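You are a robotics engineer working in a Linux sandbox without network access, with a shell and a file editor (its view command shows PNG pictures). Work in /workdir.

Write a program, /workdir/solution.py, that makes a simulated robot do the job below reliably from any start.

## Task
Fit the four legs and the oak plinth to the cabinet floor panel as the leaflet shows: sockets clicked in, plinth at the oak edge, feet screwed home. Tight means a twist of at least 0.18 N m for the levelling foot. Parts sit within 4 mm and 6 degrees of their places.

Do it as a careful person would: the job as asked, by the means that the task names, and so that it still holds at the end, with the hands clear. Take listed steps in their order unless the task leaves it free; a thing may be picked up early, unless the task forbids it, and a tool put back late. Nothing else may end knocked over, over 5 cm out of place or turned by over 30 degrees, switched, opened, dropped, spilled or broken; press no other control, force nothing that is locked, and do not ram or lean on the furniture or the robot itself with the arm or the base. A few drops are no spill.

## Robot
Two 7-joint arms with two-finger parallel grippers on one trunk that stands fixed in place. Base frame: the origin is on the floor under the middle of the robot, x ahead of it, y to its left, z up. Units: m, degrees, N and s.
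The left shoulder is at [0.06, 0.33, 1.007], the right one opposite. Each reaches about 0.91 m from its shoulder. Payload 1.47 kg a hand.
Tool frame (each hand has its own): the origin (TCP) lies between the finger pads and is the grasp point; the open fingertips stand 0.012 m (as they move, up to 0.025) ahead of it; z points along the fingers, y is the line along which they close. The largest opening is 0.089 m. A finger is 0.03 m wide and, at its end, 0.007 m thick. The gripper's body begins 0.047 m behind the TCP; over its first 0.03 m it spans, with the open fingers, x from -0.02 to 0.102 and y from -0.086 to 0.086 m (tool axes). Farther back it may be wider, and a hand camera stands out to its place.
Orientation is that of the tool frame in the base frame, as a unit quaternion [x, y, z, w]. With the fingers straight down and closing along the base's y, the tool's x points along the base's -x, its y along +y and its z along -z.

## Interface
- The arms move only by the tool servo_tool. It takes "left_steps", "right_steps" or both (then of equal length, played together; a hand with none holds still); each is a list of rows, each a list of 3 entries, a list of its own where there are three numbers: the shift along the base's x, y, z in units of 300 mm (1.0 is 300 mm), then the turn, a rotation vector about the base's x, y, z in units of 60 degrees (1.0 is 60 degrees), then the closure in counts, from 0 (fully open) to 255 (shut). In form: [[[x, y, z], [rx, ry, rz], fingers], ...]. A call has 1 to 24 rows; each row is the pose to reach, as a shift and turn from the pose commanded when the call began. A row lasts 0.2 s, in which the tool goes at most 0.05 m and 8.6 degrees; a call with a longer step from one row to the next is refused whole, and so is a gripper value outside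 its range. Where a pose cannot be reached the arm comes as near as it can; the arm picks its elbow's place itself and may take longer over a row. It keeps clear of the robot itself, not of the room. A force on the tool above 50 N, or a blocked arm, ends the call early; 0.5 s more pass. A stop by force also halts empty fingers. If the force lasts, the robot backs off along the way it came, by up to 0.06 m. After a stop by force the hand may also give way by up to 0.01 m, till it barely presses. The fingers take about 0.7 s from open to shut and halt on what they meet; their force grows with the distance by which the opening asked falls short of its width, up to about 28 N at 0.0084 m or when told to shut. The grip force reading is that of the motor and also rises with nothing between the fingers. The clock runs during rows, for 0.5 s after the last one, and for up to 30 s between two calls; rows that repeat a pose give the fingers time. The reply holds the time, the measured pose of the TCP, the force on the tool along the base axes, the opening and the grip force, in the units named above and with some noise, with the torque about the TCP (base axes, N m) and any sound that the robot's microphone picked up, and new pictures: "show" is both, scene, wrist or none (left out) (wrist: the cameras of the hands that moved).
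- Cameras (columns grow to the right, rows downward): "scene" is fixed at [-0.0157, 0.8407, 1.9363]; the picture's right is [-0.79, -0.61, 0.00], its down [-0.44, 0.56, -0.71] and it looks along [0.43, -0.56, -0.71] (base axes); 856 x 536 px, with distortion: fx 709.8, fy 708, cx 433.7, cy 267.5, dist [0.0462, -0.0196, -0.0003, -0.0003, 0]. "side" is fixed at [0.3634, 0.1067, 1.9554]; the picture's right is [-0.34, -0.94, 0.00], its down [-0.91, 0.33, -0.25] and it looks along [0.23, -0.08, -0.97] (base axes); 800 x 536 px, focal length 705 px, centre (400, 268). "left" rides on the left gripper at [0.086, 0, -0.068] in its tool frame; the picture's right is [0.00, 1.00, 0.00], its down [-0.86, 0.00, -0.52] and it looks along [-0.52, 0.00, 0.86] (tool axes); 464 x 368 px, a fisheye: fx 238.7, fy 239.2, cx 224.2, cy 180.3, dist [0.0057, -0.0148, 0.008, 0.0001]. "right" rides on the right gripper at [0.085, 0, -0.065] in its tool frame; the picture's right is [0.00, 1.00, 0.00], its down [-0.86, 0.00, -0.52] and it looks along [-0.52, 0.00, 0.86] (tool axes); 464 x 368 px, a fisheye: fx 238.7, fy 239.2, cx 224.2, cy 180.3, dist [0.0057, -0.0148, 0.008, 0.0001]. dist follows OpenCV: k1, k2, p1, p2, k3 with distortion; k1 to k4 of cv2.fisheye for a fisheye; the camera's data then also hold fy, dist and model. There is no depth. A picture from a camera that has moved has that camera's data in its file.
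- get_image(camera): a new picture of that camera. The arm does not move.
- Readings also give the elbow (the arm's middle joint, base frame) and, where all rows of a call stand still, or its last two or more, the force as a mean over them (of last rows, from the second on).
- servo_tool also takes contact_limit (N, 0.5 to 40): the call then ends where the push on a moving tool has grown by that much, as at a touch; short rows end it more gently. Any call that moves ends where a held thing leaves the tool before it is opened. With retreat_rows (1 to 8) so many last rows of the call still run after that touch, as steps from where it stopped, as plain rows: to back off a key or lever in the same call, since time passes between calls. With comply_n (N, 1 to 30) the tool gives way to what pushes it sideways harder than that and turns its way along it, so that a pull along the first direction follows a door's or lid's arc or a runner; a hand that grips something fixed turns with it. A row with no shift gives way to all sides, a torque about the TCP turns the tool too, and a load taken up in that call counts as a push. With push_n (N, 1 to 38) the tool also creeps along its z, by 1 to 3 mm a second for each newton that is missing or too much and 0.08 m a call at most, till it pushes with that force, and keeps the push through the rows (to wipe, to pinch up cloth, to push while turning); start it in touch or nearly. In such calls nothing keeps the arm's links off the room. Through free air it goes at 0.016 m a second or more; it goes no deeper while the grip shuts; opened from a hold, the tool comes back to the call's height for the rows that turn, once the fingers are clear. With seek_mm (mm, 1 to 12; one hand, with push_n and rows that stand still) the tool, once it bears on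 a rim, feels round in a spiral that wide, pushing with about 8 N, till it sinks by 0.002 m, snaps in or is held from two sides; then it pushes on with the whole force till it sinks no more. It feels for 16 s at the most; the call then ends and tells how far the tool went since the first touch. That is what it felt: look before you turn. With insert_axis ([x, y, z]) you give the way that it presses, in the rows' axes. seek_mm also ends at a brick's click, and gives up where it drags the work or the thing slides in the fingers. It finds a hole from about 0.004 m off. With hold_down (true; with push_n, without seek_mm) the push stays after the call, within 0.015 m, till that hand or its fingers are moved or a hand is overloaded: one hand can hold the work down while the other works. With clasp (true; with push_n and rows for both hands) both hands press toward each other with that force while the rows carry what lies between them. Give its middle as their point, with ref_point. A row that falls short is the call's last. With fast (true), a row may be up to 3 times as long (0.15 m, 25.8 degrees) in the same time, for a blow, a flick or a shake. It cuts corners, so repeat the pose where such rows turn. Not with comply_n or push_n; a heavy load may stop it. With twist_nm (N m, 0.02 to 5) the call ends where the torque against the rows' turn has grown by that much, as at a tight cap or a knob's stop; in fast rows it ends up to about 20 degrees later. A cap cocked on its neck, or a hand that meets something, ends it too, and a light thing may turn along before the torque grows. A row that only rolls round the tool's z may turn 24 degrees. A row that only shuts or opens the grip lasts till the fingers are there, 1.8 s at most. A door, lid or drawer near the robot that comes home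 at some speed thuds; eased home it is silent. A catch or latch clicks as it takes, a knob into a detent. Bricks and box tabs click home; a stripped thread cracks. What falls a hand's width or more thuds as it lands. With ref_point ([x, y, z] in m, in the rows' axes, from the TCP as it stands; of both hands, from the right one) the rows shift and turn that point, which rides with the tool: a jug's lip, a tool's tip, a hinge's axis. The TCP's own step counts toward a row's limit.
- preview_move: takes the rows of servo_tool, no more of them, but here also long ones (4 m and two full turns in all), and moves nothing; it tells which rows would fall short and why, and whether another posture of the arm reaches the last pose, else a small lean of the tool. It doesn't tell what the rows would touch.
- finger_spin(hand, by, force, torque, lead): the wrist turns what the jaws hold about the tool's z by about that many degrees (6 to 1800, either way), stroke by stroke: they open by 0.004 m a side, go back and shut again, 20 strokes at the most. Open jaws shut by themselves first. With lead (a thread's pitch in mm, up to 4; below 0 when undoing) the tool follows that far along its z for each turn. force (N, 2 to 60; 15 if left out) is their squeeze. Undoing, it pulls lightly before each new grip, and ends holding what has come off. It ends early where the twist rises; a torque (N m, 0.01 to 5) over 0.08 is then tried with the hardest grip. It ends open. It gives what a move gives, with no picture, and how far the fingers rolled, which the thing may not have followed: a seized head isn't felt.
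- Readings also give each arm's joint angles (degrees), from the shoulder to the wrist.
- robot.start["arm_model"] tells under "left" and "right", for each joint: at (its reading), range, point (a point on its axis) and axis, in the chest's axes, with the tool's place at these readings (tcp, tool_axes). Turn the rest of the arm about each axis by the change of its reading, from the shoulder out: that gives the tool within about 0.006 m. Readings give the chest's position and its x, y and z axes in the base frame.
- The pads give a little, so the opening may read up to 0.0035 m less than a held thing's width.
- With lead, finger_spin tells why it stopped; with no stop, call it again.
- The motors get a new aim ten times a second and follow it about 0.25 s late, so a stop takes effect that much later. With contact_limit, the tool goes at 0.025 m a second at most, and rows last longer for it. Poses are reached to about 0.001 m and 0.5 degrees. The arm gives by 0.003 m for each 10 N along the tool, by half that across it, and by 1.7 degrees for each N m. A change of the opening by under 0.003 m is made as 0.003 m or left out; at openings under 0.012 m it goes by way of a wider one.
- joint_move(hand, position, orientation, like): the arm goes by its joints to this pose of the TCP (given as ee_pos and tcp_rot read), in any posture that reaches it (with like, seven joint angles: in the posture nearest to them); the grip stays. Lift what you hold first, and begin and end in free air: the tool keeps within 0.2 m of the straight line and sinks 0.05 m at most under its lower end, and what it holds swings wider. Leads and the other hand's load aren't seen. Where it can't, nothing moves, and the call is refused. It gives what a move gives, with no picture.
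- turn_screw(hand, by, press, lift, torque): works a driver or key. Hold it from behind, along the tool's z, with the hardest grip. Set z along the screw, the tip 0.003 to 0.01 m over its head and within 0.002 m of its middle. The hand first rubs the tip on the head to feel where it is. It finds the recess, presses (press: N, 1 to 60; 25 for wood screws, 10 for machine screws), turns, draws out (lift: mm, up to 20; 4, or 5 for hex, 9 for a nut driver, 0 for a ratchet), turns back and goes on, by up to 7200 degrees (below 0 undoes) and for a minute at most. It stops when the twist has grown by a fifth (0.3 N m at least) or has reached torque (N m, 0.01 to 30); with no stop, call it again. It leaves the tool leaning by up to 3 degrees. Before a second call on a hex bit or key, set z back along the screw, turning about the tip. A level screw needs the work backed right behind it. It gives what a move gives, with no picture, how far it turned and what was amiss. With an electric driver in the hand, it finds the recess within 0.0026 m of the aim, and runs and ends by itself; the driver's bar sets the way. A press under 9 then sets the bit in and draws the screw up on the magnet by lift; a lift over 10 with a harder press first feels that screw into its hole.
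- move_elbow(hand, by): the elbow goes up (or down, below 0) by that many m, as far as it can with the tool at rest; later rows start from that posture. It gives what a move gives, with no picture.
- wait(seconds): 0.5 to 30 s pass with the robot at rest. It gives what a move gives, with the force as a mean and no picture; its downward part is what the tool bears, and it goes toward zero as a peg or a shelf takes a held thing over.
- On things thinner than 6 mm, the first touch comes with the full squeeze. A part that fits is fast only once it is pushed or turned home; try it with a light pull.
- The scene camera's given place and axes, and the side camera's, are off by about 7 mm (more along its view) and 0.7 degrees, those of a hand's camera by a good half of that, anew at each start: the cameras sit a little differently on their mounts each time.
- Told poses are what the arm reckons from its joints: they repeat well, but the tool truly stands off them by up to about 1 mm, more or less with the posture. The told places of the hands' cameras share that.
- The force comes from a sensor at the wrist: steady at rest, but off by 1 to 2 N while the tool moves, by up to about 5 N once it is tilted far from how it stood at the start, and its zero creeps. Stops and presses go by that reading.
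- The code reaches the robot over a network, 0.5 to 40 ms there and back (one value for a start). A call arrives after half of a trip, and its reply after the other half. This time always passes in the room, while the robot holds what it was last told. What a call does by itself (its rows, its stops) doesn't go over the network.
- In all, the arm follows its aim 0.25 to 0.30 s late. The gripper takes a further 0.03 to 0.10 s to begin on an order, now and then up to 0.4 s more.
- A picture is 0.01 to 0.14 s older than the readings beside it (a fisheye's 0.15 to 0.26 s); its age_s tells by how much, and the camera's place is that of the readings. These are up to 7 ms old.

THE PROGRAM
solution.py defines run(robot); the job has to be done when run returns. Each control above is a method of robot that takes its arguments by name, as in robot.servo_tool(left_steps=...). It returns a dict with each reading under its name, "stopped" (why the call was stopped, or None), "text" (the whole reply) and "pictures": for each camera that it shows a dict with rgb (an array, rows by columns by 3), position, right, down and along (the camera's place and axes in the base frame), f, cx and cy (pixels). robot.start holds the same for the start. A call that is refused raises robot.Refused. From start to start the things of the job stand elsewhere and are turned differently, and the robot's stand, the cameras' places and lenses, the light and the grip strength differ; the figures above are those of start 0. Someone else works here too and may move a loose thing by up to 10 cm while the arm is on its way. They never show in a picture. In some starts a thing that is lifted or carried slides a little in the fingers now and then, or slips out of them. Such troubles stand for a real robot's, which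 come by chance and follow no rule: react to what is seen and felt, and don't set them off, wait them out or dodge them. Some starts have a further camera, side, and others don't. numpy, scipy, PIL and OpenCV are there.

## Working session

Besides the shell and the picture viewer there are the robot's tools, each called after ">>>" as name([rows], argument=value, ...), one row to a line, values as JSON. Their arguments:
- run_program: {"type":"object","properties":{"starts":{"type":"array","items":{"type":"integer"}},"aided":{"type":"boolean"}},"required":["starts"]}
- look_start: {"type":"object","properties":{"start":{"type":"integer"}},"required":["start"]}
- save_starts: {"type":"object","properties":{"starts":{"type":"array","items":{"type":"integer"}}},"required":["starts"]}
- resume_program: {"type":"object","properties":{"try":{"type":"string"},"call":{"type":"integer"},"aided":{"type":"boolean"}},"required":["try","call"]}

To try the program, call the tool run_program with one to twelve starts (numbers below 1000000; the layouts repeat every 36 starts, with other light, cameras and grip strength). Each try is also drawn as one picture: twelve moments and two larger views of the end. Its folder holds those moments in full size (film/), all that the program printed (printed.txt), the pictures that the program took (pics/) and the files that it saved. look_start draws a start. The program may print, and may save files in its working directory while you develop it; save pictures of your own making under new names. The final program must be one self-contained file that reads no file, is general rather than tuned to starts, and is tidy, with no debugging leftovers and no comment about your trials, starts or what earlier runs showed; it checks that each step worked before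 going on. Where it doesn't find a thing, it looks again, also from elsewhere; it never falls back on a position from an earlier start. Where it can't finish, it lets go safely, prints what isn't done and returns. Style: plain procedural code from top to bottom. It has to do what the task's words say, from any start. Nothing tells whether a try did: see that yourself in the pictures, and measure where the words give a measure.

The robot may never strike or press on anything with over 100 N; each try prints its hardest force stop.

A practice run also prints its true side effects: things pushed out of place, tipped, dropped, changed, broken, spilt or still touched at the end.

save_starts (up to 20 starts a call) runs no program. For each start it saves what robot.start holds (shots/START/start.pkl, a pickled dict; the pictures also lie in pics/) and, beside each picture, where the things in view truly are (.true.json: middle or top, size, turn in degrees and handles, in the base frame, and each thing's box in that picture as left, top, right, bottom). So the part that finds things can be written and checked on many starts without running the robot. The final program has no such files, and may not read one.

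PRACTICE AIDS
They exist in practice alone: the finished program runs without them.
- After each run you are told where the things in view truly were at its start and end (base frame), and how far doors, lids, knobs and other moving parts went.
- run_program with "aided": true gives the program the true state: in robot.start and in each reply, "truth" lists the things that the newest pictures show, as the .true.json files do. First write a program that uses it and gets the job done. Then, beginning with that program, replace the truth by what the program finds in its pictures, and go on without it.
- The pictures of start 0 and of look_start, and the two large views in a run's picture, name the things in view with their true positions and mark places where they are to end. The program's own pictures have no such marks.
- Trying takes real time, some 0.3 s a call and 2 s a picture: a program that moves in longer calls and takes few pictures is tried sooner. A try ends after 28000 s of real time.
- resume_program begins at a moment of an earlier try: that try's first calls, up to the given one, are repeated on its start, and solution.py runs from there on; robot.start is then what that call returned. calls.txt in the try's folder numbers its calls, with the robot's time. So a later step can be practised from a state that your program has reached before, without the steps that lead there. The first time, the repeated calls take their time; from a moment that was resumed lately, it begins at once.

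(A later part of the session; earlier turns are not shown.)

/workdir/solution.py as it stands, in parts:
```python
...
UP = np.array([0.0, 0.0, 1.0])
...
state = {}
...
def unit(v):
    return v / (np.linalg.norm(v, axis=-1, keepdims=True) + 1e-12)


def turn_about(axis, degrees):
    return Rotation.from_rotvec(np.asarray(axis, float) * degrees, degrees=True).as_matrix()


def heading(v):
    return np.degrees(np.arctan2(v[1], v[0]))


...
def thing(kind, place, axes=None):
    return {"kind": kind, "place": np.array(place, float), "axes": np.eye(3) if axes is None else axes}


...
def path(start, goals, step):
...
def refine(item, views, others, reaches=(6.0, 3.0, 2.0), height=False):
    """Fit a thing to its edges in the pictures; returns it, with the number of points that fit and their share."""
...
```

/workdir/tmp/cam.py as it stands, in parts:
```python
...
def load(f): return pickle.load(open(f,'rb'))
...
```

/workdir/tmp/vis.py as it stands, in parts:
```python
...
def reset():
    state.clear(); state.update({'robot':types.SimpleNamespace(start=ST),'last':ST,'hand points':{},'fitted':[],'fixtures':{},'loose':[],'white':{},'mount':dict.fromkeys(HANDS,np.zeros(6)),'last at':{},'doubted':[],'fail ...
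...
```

>>> run_program(starts=[123456], aided=true)

```text
start 123456: the program ran to its end; ended at 920 s after 489 calls; force stops 0; side effects: none; picture: runs/035_start123456/film.png
truly, at the start (base frame, m): cabinet floor panel middle [0.674, -0.08, 0.749], turned -99.0 degrees; leg tube middle [0.664, 0.127, 0.787], turned -107.0 degrees; leg tube middle [0.559, 0.173, 0.787], turned -125.0 degrees; leg tube middle [0.596, 0.243, 0.787], turned -103.0 degrees; leg tube middle [0.584, 0.311, 0.787], turned -97.0 degrees; oak plinth middle [0.715, -0.419, 0.788], turned 0.0 degrees; leg socket middle [0.682, 0.283, 0.766], turned -90.0 degrees; levelling foot middle [0.588, -0.341, 0.757], turned -92.0 degrees; leg socket middle [0.682, 0.197, 0.766], turned -90.0 degrees; levelling foot middle [0.661, -0.317, 0.757], turned -83.0 degrees; leg socket middle [0.768, 0.283, 0.766], turned -90.0 degrees; levelling foot middle [0.742, -0.342, 0.757], turned -89.0 degrees; leg socket middle [0.768, 0.197, 0.766], turned -90.0 degrees; levelling foot middle [0.895, -0.313, 0.757], turned -60.0 degrees
truly, at the end (base frame, m): cabinet floor panel middle [0.633, -0.016, 0.749], turned -91.0 degrees; leg tube middle [0.696, -0.111, 0.811], turned 142.0 degrees; leg tube middle [0.572, -0.11, 0.811], turned 125.0 degrees; leg tube middle [0.698, 0.079, 0.811], turned 160.0 degrees; leg tube middle [0.574, 0.08, 0.811], turned -171.0 degrees; oak plinth middle [0.558, -0.015, 0.798], turned -91.0 degrees; leg socket middle [0.573, 0.08, 0.766], turned -109.0 degrees; levelling foot middle [0.696, -0.111, 0.86], turned -155.0 degrees; leg socket middle [0.697, 0.078, 0.766], turned -52.0 degrees; levelling foot middle [0.574, 0.08, 0.86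], turned -128.0 degrees; leg socket middle [0.572, -0.11, 0.766], turned -122.0 degrees; levelling foot middle [0.572, -0.11, 0.86], turned -143.0 degrees; leg socket middle [0.696, -0.112, 0.766], turned -66.0 degrees; levelling foot middle [0.698, 0.079, 0.86], turned -106.0 degrees; leaflet middle [0.97, -0.012, 0.873], turned -80.0 degrees
the foot slipped out of the right hand; looking again
the foot is not seen where it was; looking again
```

```bash
cd /workdir && cp tmp/solution_v2.py solution.py && d=$(ls -d runs/*_start123456 | tail -1) && echo $d && grep -E "^(SEEN panel|CHECKPOINT|TROUBLE)" $d/log.txt | awk '/CHECKPOINT/{c=$2; next} {print c, $4,$5,$6,$7,$8}' | paste - - - | cut -c1-190; ls $d | grep state | tr '\n' ' '
```

```text
runs/035_start123456
 [ 0.6723 -0.081 0.7583] -8.6	 [ 0.6724 -0.081 0.7583] -8.6	0 [ 0.6725 -0.0814 0.7583] -8.6
1 [ 0.6719 -0.0814 0.7583] -8.6	2 [ 0.672 -0.0814 0.7583] -8.5	3 [ 0.6709 -0.0812 0.7583] -8.2
4 [ 0.671 -0.0805 0.7583] -8.3	5 [ 0.6709 -0.0806 0.7583] -8.4	6 [ 0.6709 -0.0802 0.7583] -8.4
7 [ 0.6711 -0.0803 0.7583] -8.3	8 [ 0.6313 -0.0167 0.7583] -0.7	8 [ 0.6315 -0.0145 0.7583] -0.8
9 slipped out of the right	9 [ 0.6314 -0.0164 0.7583] -0.6	9 is not seen where it
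9 [ 0.6314 -0.0166 0.7583] -0.5	9 [ 0.6316 -0.0174 0.7583] -0.6	10 [ 0.6316 -0.0172 0.7583] -0.6
11 [ 0.6314 -0.0162 0.7583] -0.7	12 [ 0.6314 -0.0166 0.7583] -0.5	12 [ 0.631 -0.0167 0.7583] -0.6
13 [ 0.6327 -0.0176 0.7583] -0.6	13 [ 0.6337 -0.0163 0.7583] -0.5	14 [ 0.6325 -0.0172 0.7583] -0.7
14 [ 0.6335 -0.0163 0.7583] -0.6	15 [ 0.6308 -0.0172 0.7583] -0.5	15 [ 0.6307 -0.0177 0.7583] -0.5
16 [ 0.6311 -0.0168 0.7583] -0.5	16 [ 0.6306 -0.0172 0.7583] -0.5	
state_0_51.pkl state_10_342.pkl state_11_360.pkl state_12_380.pkl state_12_410.pkl state_13_429.pkl state_14_443.pkl state_15_458.pkl state_16_474.pkl state_17_489.pkl state_1_71.pkl state_2_92.pkl state_3_113.pkl state_4_131.pkl state_5_151.pkl state_6_172.pkl state_7_194.pkl state_8_214.pkl state_9_250.pkl state_9_290.pkl state_9_322.pkl 
```

```bash
cd /workdir && cmp solution.py tmp/solution_v2.py && echo "final in place" && cat > tmp/track.py <<'EOF'
from vis import *
def loadpic(f):
    j=json.load(open(f[:-4]+'.json')); v={k:(np.array(x) if isinstance(x,list) and k!='dist' else x) for k,x in j.items()}
    v['rgb']=cv2.imread(f)[...,::-1].copy(); v['hand']=f.split('_')[-1][:-4]
    C=np.column_stack([v['right'],v['down'],v['along']]); T=np.column_stack([[0,1,0],unit(np.array([-0.86,0,-0.52])),unit(np.array([-0.52,0,0.86]))])
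    axes=C@T.T; v['tool']=(v['position']-axes@[0.086,0,-0.067],axes); v['opening']=0.06; v['load']=None
    return v
if __name__=='__main__':
    reset(); S=pickle.load(open(sys.argv[2],'rb')); state.update({k:S[k] for k in ('mount','white','panel','table')})
    state['fitted']=[('socket',l) for l in range(4)]+[('tube',l) for l in range(4)]
    for f in sorted(glob.glob(sys.argv[1]+'/pics/*_[lr]*t.png')):
        n=int(os.path.basename(f)[:3])
        if n<int(sys.argv[3]): continue
        v=loadpic(f)
        if v['tool'][0][2]<0.92 or abs(v['tool'][0][1])>0.3: continue
        fits=[refine(thing('panel',[x,y,state['panel']['place'][2]],turn_about(UP,t)),[v],[],(12.,6.,3.,2.)) for x,y,t in ((0.671,-0.08,-8.4),(0.631,-0.016,-0.5),(0.639,-0.022,-4),(0.65,-0.04,-4))]
        p,g,s=max(fits,key=lambda f:f[1])
        print(os.path.basename(f),v['tool'][0].round(3),p['place'][:2],'%.1f'%heading(p['axes'][:,0]),g,'%.2f'%s)
EOF
cd tmp && python3 track.py runs/033_start123456 runs/035_start123456/state_8_214.pkl 170
```

```text
final in place
172_left.png [0.626 0.021 0.96 ] [ 0.6719 -0.0811] -8.5 265 0.99
195_right.png [ 0.556 -0.179  0.961] [ 0.6716 -0.081 ] -8.6 306 1.00
214_right.png [ 0.677 -0.194  0.961] [ 0.6716 -0.0806] -8.6 319 0.88
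237_right.png [ 0.681 -0.03   0.961] [ 0.672  -0.0805] -8.4 263 0.82
264_right.png [ 0.57  -0.11   0.961] [ 0.6378 -0.0226] -4.4 369 0.99
277_right.png [ 0.537 -0.016  0.962] [ 0.6382 -0.0206] -4.5 191 0.55
298_right.png [0.587 0.08  0.961] [ 0.6379 -0.0229] -4.4 279 0.92
319_right.png [ 0.572 -0.113  0.961] [ 0.6379 -0.0229] -4.4 222 0.85
338_right.png [ 0.695 -0.122  0.961] [ 0.6377 -0.0223] -4.4 265 0.82
357_right.png [0.595 0.044 0.962] [ 0.6376 -0.0218] -4.4 246 0.79
369_right.png [ 0.571 -0.111  0.962] [ 0.6394 -0.0231] -4.4 151 0.79
380_right.png [ 0.571 -0.112  0.936] [ 0.6404 -0.0219] -4.1 220 0.65
383_right.png [ 0.696 -0.121  0.961] [ 0.6391 -0.0231] -4.5 182 0.81
395_right.png [ 0.695 -0.122  0.937] [ 0.6401 -0.0218] -4.4 223 0.91
400_left.png [0.693 0.075 0.961] [ 0.6376 -0.0227] -4.3 251 0.88
412_left.png [0.699 0.071 0.936] [ 0.6373 -0.0231] -4.3 234 0.83
415_left.png [0.584 0.075 0.961] [ 0.6374 -0.0223] -4.3 285 0.86
426_left.png [0.584 0.077 0.936] [ 0.6372 -0.0228] -4.3 218 0.80
```

```bash
cd /workdir && ls && wc -l dev/* solution.py && cat dev/p2_motion.py
```

```text
__pycache__
build.sh
dev
dev_bak_017
dev_bak_022
dev_bak_024
dev_bak_025
dev_bak_027
dev_bak_028
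final.py
pics
runs
shots
solution.py
start0
tmp
    66 dev/base0.py
    67 dev/p0_dev.py
   268 dev/p1_geometry.py
   169 dev/p2_motion.py
    88 dev/p3_collect.py
    71 dev/p3_truth.py
   305 dev/p3a_pictures.py
   189 dev/p3b_looking.py
   160 dev/p3c_fallen.py
   519 dev/p4_steps.py
    12 dev/patch.py
    52 dev/x_data.py
    42 dev/x_drop.py
    10 dev/x_sag.py
    36 dev/x_slip.py
    26 dev/x_tight.py
  1580 solution.py
  3660 total
# ---------------------------------------------------------------- moving

def reading(hand, name):
    return np.array(state["last"][f"{hand}_{name}"])


def pose(hand):
    return reading(hand, "ee_pos"), Rotation.from_quat(reading(hand, "tcp_rot")).as_matrix()


def here(hand):
    return stance_of(hand, *pose(hand))


def rows_for(hand, stances):
    position, axes = pose(hand)
    return [[((s[:3] - position) / 0.3).tolist(),
             (Rotation.from_matrix(axes_of(s) @ axes.T).as_rotvec(degrees=True) / 60.0).tolist(),
             state["fingers"][hand]] for s in stances]


def still_rows(hand, number):
    return [[[0.0] * 3, [0.0] * 3, state["fingers"][hand]]] * number


def play(rows, **options):
    """Run rows, given by hand; returns why they stopped, or None."""
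    state["last"] = state["robot"].servo_tool(**{f"{hand}_steps": r for hand, r in rows.items()}, **options)
    trace(rows, options)  # DEV
    state["snapped"] |= "snap" in state["last"]["text"].partition("heard")[2]
    for hand, part in state["held"].items():
        if part and reading(hand, "grip_width") < part["width"] - 0.007:
            state["held"][hand], state["last at"][part["kind"]] = None, reading(hand, "ee_pos")
            raise Trouble(f"the {part['kind']} slipped out of the {hand} hand")
    return state["last"]["stopped"]


def path(start, goals, step):
    stances = []
    for goal in goals:
        change = goal - start
        if np.abs(change * [1000, 1000, 1000, 1, 1, 1]).max() < 3 and goal is not goals[-1]:
            continue
        pieces = int(np.ceil(max(np.linalg.norm(change[:3]) / step, np.abs(change[3:]).sum() / 8.2, 1.0)))
        stances += [start + change * k / pieces for k in range(1, pieces + 1)] + [goal]
        start = goal
    return stances[:-1]


def move(hand, *goals, step=0.045, opening=None):
    """Go through free air by way of the goals."""
    if opening is not None:
        state["fingers"][hand] = closure(opening)
    stances = path(here(hand), goals, step)
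    for k in range(0, len(stances), 23):
        end = stances[k:k + 23][-1]
        stopped = play({hand: rows_for(hand, stances[k:k + 23])})
        if not stopped and np.linalg.norm(here(hand)[:3] - end[:3]) > 0.003:
            stopped = play({hand: still_rows(hand, 1)})
        error = here(hand) - end
        if stopped:
            raise Trouble(f"the {hand} hand was stopped: {stopped}")
        if np.linalg.norm(error[:3]) > 0.015 or np.linalg.norm(wrap(error[3:])) > 4.0:
            raise OutOfReach(f"the {hand} hand fell short of its way")


def settle(hand, goal):
    """Take out what is left of a move's error."""
    for _ in range(2):
        if np.linalg.norm(here(hand)[:3] - goal[:3]) > 0.0008:
            play({hand: rows_for(hand, path(here(hand), [goal], 0.01) + [goal])})


def feel(hand, goal, limit=5.0):
    """Go slowly to the goal; returns whether a touch stopped the hand short of it."""
    stopped = play({hand: rows_for(hand, path(here(hand), [goal], 0.01)[:24])}, contact_limit=limit)
    return np.linalg.norm(here(hand)[:3] - goal[:3]) > (0.003 if stopped else 0.010)


def press(hand, force, rows, **options):
    """Push down. The arm yields outwards under a load, so the push is aimed a little inwards."""
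    inward = unit((shoulder(hand) - here(hand)[:3]) * [1, 1, 0])
    axis = -UP if "seek_mm" in options else unit(0.3 * inward - UP)
    play({hand: still_rows(hand, rows)}, push_n=force, insert_axis=axis.tolist(), **options)


def closure(opening):
    return int(np.clip(round(255 * (1 - opening / 0.0888)), 0, 255))


def set_fingers(hand, opening):
    state["fingers"][hand] = closure(opening)
    play({hand: still_rows(hand, 1)})
    return reading(hand, "grip_width")


def within_reach(hand, stance):
    """The stance, drawn in towards the shoulder as far as need be."""
    inward = unit((shoulder(hand) - stance[:3]) * [1, 1, 0])
    for _ in range(40):
        if spare_reach(hand, stance) > 0.008:
            break
        stance = shifted(stance, 0.005 * inward)
    return stance


def aloft(hand, stance):
    return within_reach(hand, raised(stance, max(0.0, state["table"] + TRAVEL_HEIGHT - stance[2])))


def parking(hand):
    place = shoulder(hand) + [0.52, 0.10 * SIDE[hand], 0.0]
    return stance_at(place, bearing(hand, place))


def lift_elbow(hand):
    """Bring the elbow back on top if it has swung aside, so that the shoulder stays in the middle of its range."""
    aside = np.cross(unit(wrist_point(hand, here(hand)) * [1, 1, 0]), UP) @ (reading(hand, "elbow") - shoulder(hand))
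    if abs(aside) > 0.11:
        state["last"] = state["robot"].move_elbow(hand=hand, by=0.3)
        trace({hand: []}, "elbow %.2f" % aside)  # DEV


def unfold(hand):
    """Go by the joints to the parking place, with the elbow up and the wrist in the middle of its range."""
    goal = parking(hand)
    state["last"] = state["robot"].joint_move(
        hand=hand, position=goal[:3].tolist(), orientation=Rotation.from_matrix(axes_of(goal)).as_quat().tolist(),
        like=[-goal[3], 10, 0, 95, 0, 85, 0])
    trace({hand: []}, "joint_move")  # DEV


def cross(hand, goal, opening=None):
    """Go over everything on the table to the goal. An arm that has wound itself up on the way is unfolded."""
    try:
        move(hand, aloft(hand, here(hand)), aloft(hand, goal), goal, opening=opening)
        lift_elbow(hand)
        if -60 < reading(hand, "joint angles")[0] < 110:
            return
        move(hand, aloft(hand, goal))
    except OutOfReach:
        if here(hand)[2] < state["table"] + TRAVEL_HEIGHT - 0.03:
            raise
    log("JOINT LIMIT")  # DEV
    unfold(hand)
    move(hand, aloft(hand, goal), goal)


def can_visit(hand, *goals):
    """Whether the arm can go over the table to each of the goals in turn."""
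    park(OTHER[hand])
    stops = [here(hand), aloft(hand, here(hand))]
    stops += [stop for goal in goals for stop in (aloft(hand, goal), goal, aloft(hand, goal))]
    stances = [a + (b - a) * k / 3 for a, b in zip(stops, stops[1:-1]) for k in (1, 2, 3)]
    reply = state["robot"].preview_move(**{f"{hand}_steps": rows_for(hand, stances)})
    DEV["calls"] += 1; log("PREVIEW", hand, *goals, reply["text"])  # DEV
    return "fall short" not in reply["text"]


def park(hand):
    if np.linalg.norm(here(hand)[:3] - parking(hand)[:3]) > 0.02:
        cross(hand, parking(hand))


def travel(hand, goal, opening=None):
    park(OTHER[hand])
    cross(hand, goal, opening)
```

```bash
cd /workdir && cat dev/p4_steps.py
```

```text
# ---------------------------------------------------------------- what stands where

def count(kind):
    return sum(k == kind for k, _ in state["fitted"])


def free_legs(kind):
    return [leg for leg in range(WANTED[kind]) if (kind, leg) not in state["fitted"]]


def panel_turn():
    return heading(state["panel"]["axes"][:, 0])


def seat_of(kind, leg, panel=None):
    """A part as it sits on the panel."""
    panel = panel or state["panel"]
    if kind == "plinth":
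        return thing(kind, to_world(panel, [HOLES[0, 0] - RING_AHEAD, 0, 0]), panel["axes"])
    height = FOOT_HOME if kind == "foot" and ("run down", leg) in state["fitted"] else SEAT[kind]
    return thing(kind, to_world(panel, HOLES[leg] + UP * height))


def fitted_parts(but_leg=None, panel=None):
    return [seat_of(kind, leg, panel) for kind, leg in state["fitted"]
            if kind in WANTED and (leg != but_leg or kind == "plinth")]


def obstacles(but_part=None, but_leg=None):
    loose = [p for p in state["loose"] if p is not but_part]
    return [state["panel"], *state["fixtures"].values(), *fitted_parts(but_leg), *loose]


def room_round(part, things):
    points = np.vstack(lumps(part))[::3]
    return min([distance_to(item, points).min() for item in things] + [1.0])


def inland(points):
    """How far points lie within that part of the table on which the things first stood."""
    return -(points[..., :2] @ state["table edges"][:, :2].T + state["table edges"][:, 2]).max(-1)


def is_seated(part, leg):
    return is_among(part["place"], [seat_of(part["kind"], leg)["place"]])


def foot_top(leg):
    return seat_of("foot", leg)["place"] + UP * SHAPES["foot"][-1][2]


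# ---------------------------------------------------------------- planning

def best_of(hand, stances, kind, width, things):
    """The stance that is best for room and reach, after its score; that is below 0 where none will do."""
    best = (-1.0, None)
    for stance in stances:
        if any((np.abs(stance - tried) < [0.006, 0.006, 0.006, 12, 12, 12]).all() for tried in state["failed grasps"]):
            continue
        swing = abs(wrap(stance[3] - bearing(hand, stance[:3])))
        spare = min(spare_reach(hand, s) for s in (stance, raised(stance, RISE[kind]), drawn_off(stance, RISE[kind])))
        bonus = 0.3 * min(spare, 0.02) + 1e-4 * min(wrist_bend(hand, stance), 15) - 2e-5 * swing - 1e-4 * abs(stance[4])
        if swing <= 135 and spare >= 0.004 and 0.03 + bonus > best[0] and wrist_bend(hand, aloft(hand, stance)) >= 10:
            gap = min(clearance(drawn_off(stance, h), width + PLAY, things) for h in (0.0, 0.03, RISE[kind]))
            score = min(gap, 0.015) + 0.015 + bonus
            if gap > 0.003 and score > best[0]:
                best = (score, stance)
    return best


def all_round(hand, point, tilt, step=10):
    return [stance_at(point, bearing(hand, point) + swing, tilt) for swing in sorted(range(-110, 111, step), key=abs)]


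def holds_for(kind):
    """The ways to hold a part, as stances in its own frame."""
    points = product([0], (0, -0.025, 0.025), (0.050, 0.062, 0.074)) if kind == "plinth" else [UP * GRIP_HEIGHT[kind]]
    sides = (-90, 90) if kind == "plinth" else (0,)
    return [stance_at(point, side, tilt) for point, side, tilt in product(points, sides, (0, 15, 25, 32, 39, 46))]


def best_stance(hand, part, hold, things):
    """The stance for a hold on a part, after its score; a round part may be held from any side."""
    kind, point = part["kind"], to_world(part, hold[:3])
    stances = all_round(hand, point, hold[4]) if kind in SHAPES else [stance_of(hand, point, part["axes"] @ axes_of(hold))]
    score, stance = best_of(hand, stances, kind, GRIP_WIDTH[kind], things)
    return score - 0.2 * np.linalg.norm(hold[:3] - UP * GRIP_HEIGHT[kind]), stance


def plan_carry(kind):
    """The hand, the part to take next, the stances at both ends and its leg; None where no part can be brought."""
    parts = [p for p in state["loose"] if p["kind"] == kind and (kind == "plinth" or lean_of(p) < 5)]
    legs = free_legs(kind)
    plans = {(i, j): (0.0, None) for i in range(len(parts)) for j in range(len(legs))}
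    pairs = [(i, j) for i, j in plans
             if room_round(seat_of(kind, legs[j]), [p for p in state["loose"] if p is not parts[i]]) > 0.005]
    pairs = [(i, j) for i, j in pairs if is_seated(parts[i], legs[j])] or pairs
    for hand, hold in product(HANDS, holds_for(kind)) if pairs else ():
        grasps = [best_stance(hand, part, hold, obstacles(but_part=part)) for part in parts]
        places = [best_stance(hand, seat_of(kind, leg), hold, obstacles(but_leg=leg)) for leg in legs]
        for i, j in pairs:
            score, stances = min(grasps[i][0], places[j][0]), (grasps[i][1], places[j][1])
            if score > plans[i, j][0] and ("stray" not in parts[i] or can_visit(hand, *stances)):
                plans[i, j] = (score, (hand, parts[i], *stances, legs[j]))
    pairings = [[plans[pair] for pair in enumerate(order)] for order in permutations(range(len(legs)), len(parts))]
    pairing = max(pairings, key=lambda chosen: sum(score + (score > 0) for score, _ in chosen))
    return max(pairing, key=lambda plan: plan[0], default=(0.0, None))[1]


def pinches(hand, part, turn):
    """Ways to pinch a fallen part along the line about which it has tipped, the surest first.

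    Each is a stance, the width, and the hand's tilt once it has turned the part so far towards the upright."""
    kind, things, ways = part["kind"], obstacles(but_part=part), []
    sides = range(0, 180, 20) if lean_of(part) > 160 else [heading(part["axes"][:, 2])]
    for (point, width, most), side, way, tilt in product(PINCHES[kind], sides, (1, -1), TILTS):
        stance, turned = stance_at(to_world(part, point), side + 90 - 90 * way, tilt), tilt + way * turn
        for short in np.arange(0.0, most + 0.001, 0.004) if TILTS[0] <= turned <= TILTS[-1] else ():
            grasp = stance_of(hand, stance[:3] - short * axes_of(stance)[:, 2], axes_of(stance))
            if clearance(grasp, width + 0.010, [part]) > 0.003 and best_of(hand, [grasp], kind, width, things)[0] > 0:
                ways.append((short + 2e-4 * abs(tilt + turned - 30), grasp, width, turned))
                break
    return [way[1:] for way in sorted(ways, key=lambda way: way[0])]


def free_stance(hand, part, grasp, width, tilt):
    """A stance at this tilt in which a pinched part rests on the table with the most room round it, or None."""
    load, things = in_hand(part, grasp[:3], axes_of(grasp)), obstacles(but_part=part)
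    spots = table_grid(0.03).reshape(-1, 3) + UP * state["table"]
    room = np.min([distance_to(item, spots) for item in things] + [inland(spots)], axis=0)
    height = -np.vstack(lumps(out_of_hand(load, 0 * UP, axes_of(stance_at(UP, 0, tilt)))))[:, 2].min()
    cost = 0.2 * np.linalg.norm(spots - shoulder(hand), axis=1) - np.minimum(room, 0.08)
    for k in sorted(np.flatnonzero(room > 0.03), key=cost.item):
        spot = spots[k] + UP * height
        for stance in all_round(hand, spot, tilt, 22):
            placed = out_of_hand(load, spot, axes_of(stance))
            if (inland(middle_of(placed)) > 0.03 and best_of(hand, [stance], part["kind"], width, things)[0] > 0.025
                    and room_round(placed, things) > 0.015):
                return stance
    return None


def plan_righting(parts):
    """The hand, one of the fallen parts, the stances in which it is pinched and set down, and the width; or None.

    A part that is upside down is first laid on its side, and one that is hemmed in is first moved as it lies."""
    for share, part in product((1, 0), parts):
        turn = share * (lean_of(part) if lean_of(part) < 110 else 95)
        for hand in sorted(HANDS, key=lambda h: np.linalg.norm(shoulder(h) - part["place"])):
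            for grasp, width, tilt in pinches(hand, part, turn)[:8]:
                place = free_stance(hand, part, grasp, width, tilt)
                if place is not None and can_visit(hand, grasp, place):
                    return hand, part, grasp, place, width
    return None


def moved_panel(change, share=1.0):
    return displaced(state["panel"], share * np.asarray(change))


def plan_slide():
    """The shift and turn that take the panel nearest to the work place without its meeting anything."""
    wanted = np.array([*(WORK_PLACE - state["panel"]["place"][:2]), 0.0, -panel_turn()])
    corners = np.array([(1, 1), (1, -1), (-1, -1), (-1, 1), (1, 1)]) * PANEL_HALF
    rim = np.vstack([np.linspace([*a, -0.004], [*b, -0.004], 30) for a, b in zip(corners, corners[1:])])
    others = state["loose"] + list(state["fixtures"].values())

    def room(change, share):
        return min([distance_to(item, to_world(moved_panel(change, share), rim)).min() for item in others] + [0.012])

    changes = [wanted * [x, y, 0, turn] for x in (1, 0.75, 0.5, 0) for y in (1, 0.66, 0.33, 0) for turn in (1, 0.5, 0)]
    for change in sorted(changes, key=lambda c: np.linalg.norm((wanted - c) * [1, 1, 0, 0.002])):
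        if all(room(change, share) > room(change, 0.0) - 0.003 for share in (0.25, 0.5, 0.75, 1.0)):
            return change


def plan_turning(turner, leg, hold):
    """The stance in which a hand can twist a foot, clear of the other hand that holds its tube."""
    point, things, best = foot_top(leg) + UP * 0.004, obstacles(but_leg=leg), (0.0, None)
    for tilt in (15, 22, 30, 38):
        for azimuth in range(-130, 131, 10):
            sweep = [stance_at(point, azimuth - a, tilt) for a in (0, 20, 40)]
            if min(spare_reach(turner, raised(s, 0.04)) for s in sweep) > 0.008:
                gap = min(min(hands_gap(s, 0.066, hold, 0.03), clearance(s, 0.066, things) + 0.01) for s in sweep)
                best = max(best, (gap + 2e-4 * (38 - tilt), sweep[0]), key=lambda b: b[0])
    if best[1] is None:
        raise Trouble("there is no room to twist a foot")
    return best[1]


# ---------------------------------------------------------------- handling

def take(hand, part, grasp, width):
    kind, before = part["kind"], dict(part)
    travel(hand, drawn_off(grasp, RISE[kind]), width + PLAY)
    move(hand, drawn_off(grasp, LOOK_FROM[kind]))
    look_for_part(hand, part)
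    grasp = carried(grasp, before, part)
    state["failed grasps"].append(grasp)
    if feel(hand, grasp):
        raise Trouble(f"the hand met something on its way down to the {kind}")
    settle(hand, grasp)
    look_for_part(hand, part)
    if abs(set_fingers(hand, 0.0) - width) > 0.004:
        raise Trouble(f"the fingers did not close on the {kind}")
    state["failed grasps"].pop()
    state["held"][hand] = dict(in_hand(part, *pose(hand)), width=width, grasp=grasp)
    state["loose"] = [p for p in state["loose"] if p is not part]


def lift(hand):
    part = state["held"][hand]
    move(hand, raised(part["grasp"], RISE[part["kind"]]), step=0.02)


def let_go(hand):
    part, state["held"][hand] = state["held"][hand], None
    set_fingers(hand, part["width"] + PLAY)
    move(hand, within_reach(hand, drawn_off(here(hand), RISE[part["kind"]])), step=0.025)


def set_down(hand, place):
    travel(hand, raised(place, RISE[state["held"][hand]["kind"]]))
    move(hand, raised(place, 0.055))
    feel(hand, raised(place, -0.008), 4.0)
    press(hand, 8.0, 5)
    press(hand, 1.0, 4)
    let_go(hand)


def bring(hand, kind, place):
    """Carry the held part over its seat, as the panel is seen now; returns the stance in which it would sit."""
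    behind, before = -0.003 * place[4] * turn_about(UP, place[3])[:, 0], state["panel"]
    travel(hand, aloft(hand, shifted(place, behind)))
    view = take_picture(hand)
    sag = look_for_sag(view) if kind == "plinth" else 0.0
    look_for_panel(view)
    place = raised(carried(place, before, state["panel"]), sag)
    over = raised(place, LEAD_IN[kind] + 0.020)
    move(hand, aloft(hand, place), raised(place, RISE[kind]), over, step=0.03)
    settle(hand, over)
    return place


def is_fast(hand):
    """Try the held part with a light pull."""
    start, slack = here(hand), reading(hand, "wrist_force")[2]
    feel(hand, raised(start, 0.004), 3.0)
    pull = slack - reading(hand, "wrist_force")[2]
    feel(hand, start, 10.0)
    return pull > 3.0


def insert(hand, kind, place):
    state["snapped"] = False
    entered = place[2] + min(0.6 * LEAD_IN[kind], 0.015)
    for limit in (4.0, 7.0, 10.0):
        if here(hand)[2] > entered:
            feel(hand, raised(place, -0.003), limit)
    if here(hand)[2] > entered + 0.002:
        press(hand, 9.0, 4, seek_mm=6)
    if here(hand)[2] > entered + 0.002:
        if kind == "foot":  # its thread may have caught, so that it would pull the tube out with it
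            settle(hand, raised(place, here(hand)[2] - place[2]))
            let_go(hand)
        raise Trouble(f"the {kind} does not seem to have gone in")
    for force in (30.0, 38.0) if kind == "socket" else (10.0,):
        if not state["snapped"]:
            press(hand, force, 7 if kind == "socket" else 4)
    press(hand, 1.0, 4)
    log("inserted", kind, "off", here(hand) - place, state["snapped"])  # DEV
    if kind == "socket" and not (state["snapped"] or is_fast(hand)):
        raise Trouble("the socket did not click in")
    if kind != "socket" and here(hand)[2] < place[2] - 0.004:
        raise Trouble(f"the {kind} has missed its seat")


def slide_panel():
    """Slide the panel towards the work place by its two front legs, one in each hand; returns whether it went."""
    kind, change = "tube" if count("tube") == 4 else "socket", plan_slide()
    if np.linalg.norm(change * [1, 1, 0, 0.003]) < 0.012 or not {(kind, 0), (kind, 1)} <= set(state["fitted"]):
        return False

    def stances(share):
        panel = moved_panel(change, share)
        height = 0.064 if kind == "tube" else GRIP_HEIGHT[kind] + SEAT[kind]
        points, turn = to_world(panel, HOLES[:2] + UP * height), heading(panel["axes"][:, 0])
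        return {hand: stance_at(point, turn - 35 * SIDE[hand], 22) for hand, point in zip(HANDS, points)}

    for hand in HANDS:
        move(hand, aloft(hand, here(hand)))
    for hand in sorted(HANDS, key=lambda h: np.linalg.norm(here(h)[:3] - state["panel"]["place"])):
        goal = stances(0.0)[hand]
        cross(hand, raised(goal, RISE[kind]), GRIP_WIDTH[kind] + PLAY)
        if feel(hand, goal):
            raise Trouble(f"the {hand} hand met something on its way down to the leg")
    if any(abs(set_fingers(hand, 0.0) - GRIP_WIDTH[kind]) > 0.004 for hand in HANDS):
        raise Trouble("the fingers did not close on the leg")
    steps = [stances(0.5 - 0.5 * np.cos(np.pi * k / 14)) for k in range(1, 15)]
    play({hand: rows_for(hand, [s[hand] for s in steps]) for hand in HANDS})
    state["panel"] = moved_panel(change)
    for hand in HANDS:
        set_fingers(hand, GRIP_WIDTH[kind] + PLAY)
    for hand in HANDS:
        move(hand, aloft(hand, here(hand)), step=0.03)
    park("left")
    look_for_panel(take_picture("right"))
    return True


# ---------------------------------------------------------------- the steps

def stand_up(parts):
    """Bring one of some fallen parts nearer to standing free; returns whether there was a way to."""
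    plan = plan_righting(parts)
    if plan:
        hand, part, grasp, place, width = plan
        log("PLAN righting", part["kind"], hand, grasp, place, width)  # DEV
        take(hand, part, grasp, width)
        lift(hand)
        set_down(hand, place)
    return bool(plan)


def fit_part(kind):
    """Bring one more part of this kind to its seat, or stand up one that has fallen: at once if it lies on the panel."""
    parts = [part for part in state["loose"] if part["kind"] == kind]
    fallen = [part for part in parts if lean_of(part) > 5]
    if not parts:
        raise Trouble(f"no loose {kind} is to be seen")
    if kind == "plinth":
        slide_panel()
    elif stand_up([part for part in fallen if room_round(part, [state["panel"]]) < 0.003]):
        return
    plan = plan_carry(kind)
    if not plan and stand_up(fallen):
        return
    plan = plan or (slide_panel() and plan_carry(kind))
    if not plan:
        raise Trouble(f"no {kind} can be brought to its place")
    hand, part, grasp, place, leg = plan
    log("PLAN", kind, leg, hand, grasp, place)  # DEV
    take(hand, part, grasp, GRIP_WIDTH[kind])
    if not is_seated(part, leg):
        lift(hand)
        place = bring(hand, kind, place)
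    insert(hand, kind, place)
    state["fitted"].append((kind, leg))
    let_go(hand)


def run_down(leg):
    """Spin a foot down its thread with one hand, bearing on it so that the tube stays."""
    hand = HANDS[leg % 2]
    ahead = bearing(hand, foot_top(leg))
    travel(hand, aloft(hand, stance_at(foot_top(leg), ahead + 60.0)), 0.067)
    view = take_picture(hand)
    look_for_panel(view)
    report("placed", *refine(seat_of("foot", leg), [view], []))  # DEV
    if refine(seat_of("foot", leg), [view], [])[2] < 0.4:
        state["fitted"].remove(("foot", leg))
        raise Trouble("a foot is not on its tube any more")
    start = stance_at(foot_top(leg), ahead + 120.0)
    move(hand, raised(start, 0.04))
    if feel(hand, start):
        raise Trouble("the hand met something on its way down to the foot")
    settle(hand, start)
    turns = [[0, 0, -k * 23.5 / 60] for k in range(11)]
    rows = [[[0, 0, 0], turn, 255] for turn in turns[:1] + turns]
    rows += [[[0, 0, 0], turn, closure(0.067)] for turn in turns[::-1]]
    for _ in range(5):
        play({hand: rows}, push_n=12.0)
    move(hand, within_reach(hand, raised(here(hand), 0.05)), step=0.025)
    view = take_picture(hand)
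    look_for_panel(view)
    foot, good, _ = refine(thing("foot", to_world(state["panel"], HOLES[leg] + UP * FOOT_HOME)), [view], [], height=True)
    report("spun", foot, good, _)  # DEV
    if good < 20 or to_local(state["panel"], foot["place"])[2] > FOOT_HOME + 0.003:
        raise Trouble("the foot has not gone down its thread")
    state["fitted"].append(("run down", leg))


def twist(turner, start):
    """Turn a foot in small steps, stroke by stroke, till it bears enough of a twist; returns that twist."""
    for _ in range(12):
        slack = reading(turner, "ft_torque")[2]
        if abs(set_fingers(turner, 0.0) - GRIP_WIDTH["foot"]) > 0.004:
            raise Trouble("the fingers did not close on the foot")
        most = 0.0
        for _ in range(7):
            if most < ENOUGH_TWIST:
                play({turner: [[[0, 0, 0], [0, 0, -6 / 60], 255]] * 2})
                most = max(most, reading(turner, "ft_torque")[2] - slack)
        log("TWIST", most)  # DEV
        set_fingers(turner, 0.066)
        if most >= ENOUGH_TWIST:
            return most
        move(turner, start)
    raise Trouble("the foot does not get tight")


def grip_tube(holder, hold):
    """The fingers just fit between the plinth's ring and the foot's skirt; the opening tells if they are on either."""
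    for _ in range(3):
        settle(holder, hold)
        width = set_fingers(holder, 0.0)
        if abs(width - GRIP_WIDTH["tube"]) < 0.003:
            return
        set_fingers(holder, 0.046)
        hold = raised(hold, 0.002 if width > 0.038 else -0.002)
    raise Trouble("the fingers did not close on the tube")


def tighten(leg):
    """Hold a tube from the side with one hand and screw its foot home with the other."""
    holder, turner = HANDS[leg % 2], HANDS[1 - leg % 2]
    point = to_world(state["panel"], HOLES[leg] + UP * 0.0685)
    hold = stance_at(point, panel_turn() - SIDE[holder] * (120 if leg < 2 else 95), 88)
    along = axes_of(hold)[:, 2]
    hold = shifted(hold, -0.012 * along)
    start, back = plan_turning(turner, leg, hold), shifted(hold, -0.05 * along)
    if here(holder)[4] < 60:
        travel(holder, stance_at(back[:3] + UP * 0.12, back[3], 30), 0.044)
    move(holder, raised(back, 0.10))
    lift_elbow(holder)
    move(holder, raised(back, 0.03))
    if feel(holder, back) or feel(holder, hold):
        raise Trouble("the hand met something on its way to the tube")
    grip_tube(holder, hold)
    cross(turner, raised(start, 0.04), 0.066)
    if feel(turner, start):
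        raise Trouble("the hand met something on its way down to the foot")
    settle(turner, start)
    torque = twist(turner, start)
    print(f"Foot {leg + 1} is tight at {torque:.2f} N m.")
    state["fitted"].append(("tight", leg))
    move(turner, raised(here(turner), 0.04), step=0.02)
    park(turner)
    set_fingers(holder, 0.044)
    move(holder, back, raised(back, 0.10), step=0.02)
    if leg >= 2:
        move(holder, stance_at(back[:3] + UP * 0.12, back[3], 30))


def next_step():
    for kind, wanted in WANTED.items():
        if count(kind) < wanted:
            return fit_part(kind)
    if count("run down") < 4:
        return run_down([leg for leg in (1, 3, 2, 0) if ("run down", leg) not in state["fitted"]][0])
    return tighten([leg for leg in (0, 2, 1, 3) if ("tight", leg) not in state["fitted"]][0])


def back_off():
    """Get both hands out of the work, empty."""
    for hand in HANDS:
        if not state["held"][hand] and state["fingers"][hand] == 255:
            set_fingers(hand, reading(hand, "grip_width") + 0.014)
    for hand in sorted(HANDS, key=lambda h: here(h)[4]):
        stance = here(hand)
        if abs(stance[5]) > 5:
            move(hand, within_reach(hand, drawn_off(stance, 0.05)), step=0.02)
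        if stance[4] > TILTS[-1] + 3:
            park(OTHER[hand])
            back = shifted(stance, -0.05 * axes_of(stance)[:, 2])
            move(hand, back, raised(back, 0.10), stance_at(back[:3] + UP * 0.12, back[3], 30), step=0.02)
        if here(hand)[2] < state["table"] + TRAVEL_HEIGHT - 0.02:
            move(hand, aloft(hand, here(hand)), step=0.025)
    for hand in HANDS:
        if state["held"][hand]:
            set_down(hand, state["held"][hand]["grasp"])
        park(hand)


def run(robot):
    state.clear()
    state.update({"robot": robot, "last": robot.start, "hand points": {}, "fingers": dict.fromkeys(HANDS, 0),
                  "held": dict.fromkeys(HANDS), "fitted": [], "loose": [], "fixtures": {}, "snapped": False,
                  "cameras set": False, "last at": {}, "doubted": [], "failed grasps": []})
    state["table"] = shoulder("left")[2] - TRAVEL_HEIGHT - 0.03
    setbacks, lost = 0, True
    lost = not resumed()  # DEV
    try:
        for hand in sorted(HANDS, key=lambda h: -SIDE[h] * reading(h, "ee_pos")[1]):
            if not lost: break  # DEV
            unfold(hand)
    except robot.Refused as refusal:
        print(refusal)
    while count("tight") < 4 and setbacks < 8:
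        done = len(state["fitted"])
        try:
            if lost:
                back_off()
                survey()
            checkpoint(len(state["fitted"]))  # DEV
            if len(state["fitted"]) >= DEV["stop"]: return  # DEV
            next_step()
            lost = len(state["fitted"]) == done
        except (Trouble, robot.Refused) as trouble:
            print(f"{trouble}; looking again")
            log("TROUBLE", trouble)  # DEV
            lost = True
        except Exception as error:  # DEV
            import traceback  # DEV
            log(traceback.format_exc())  # DEV
            print("ERROR", repr(error))  # DEV
            return  # DEV
        setbacks = setbacks + 1 if lost else 0
    try:
        back_off()
    except (Trouble, robot.Refused) as trouble:
        print(trouble)
    for kind, wanted in WANTED.items():
        if count(kind) < wanted:
            print(f"Not done: {wanted - count(kind)} x {kind} still to be fitted.")
    if count("tight") < 4:
        print(f"Not done: {4 - count('tight')} x foot still to be screwed home.")
    else:
        print("All four legs and the plinth are fitted.")
```

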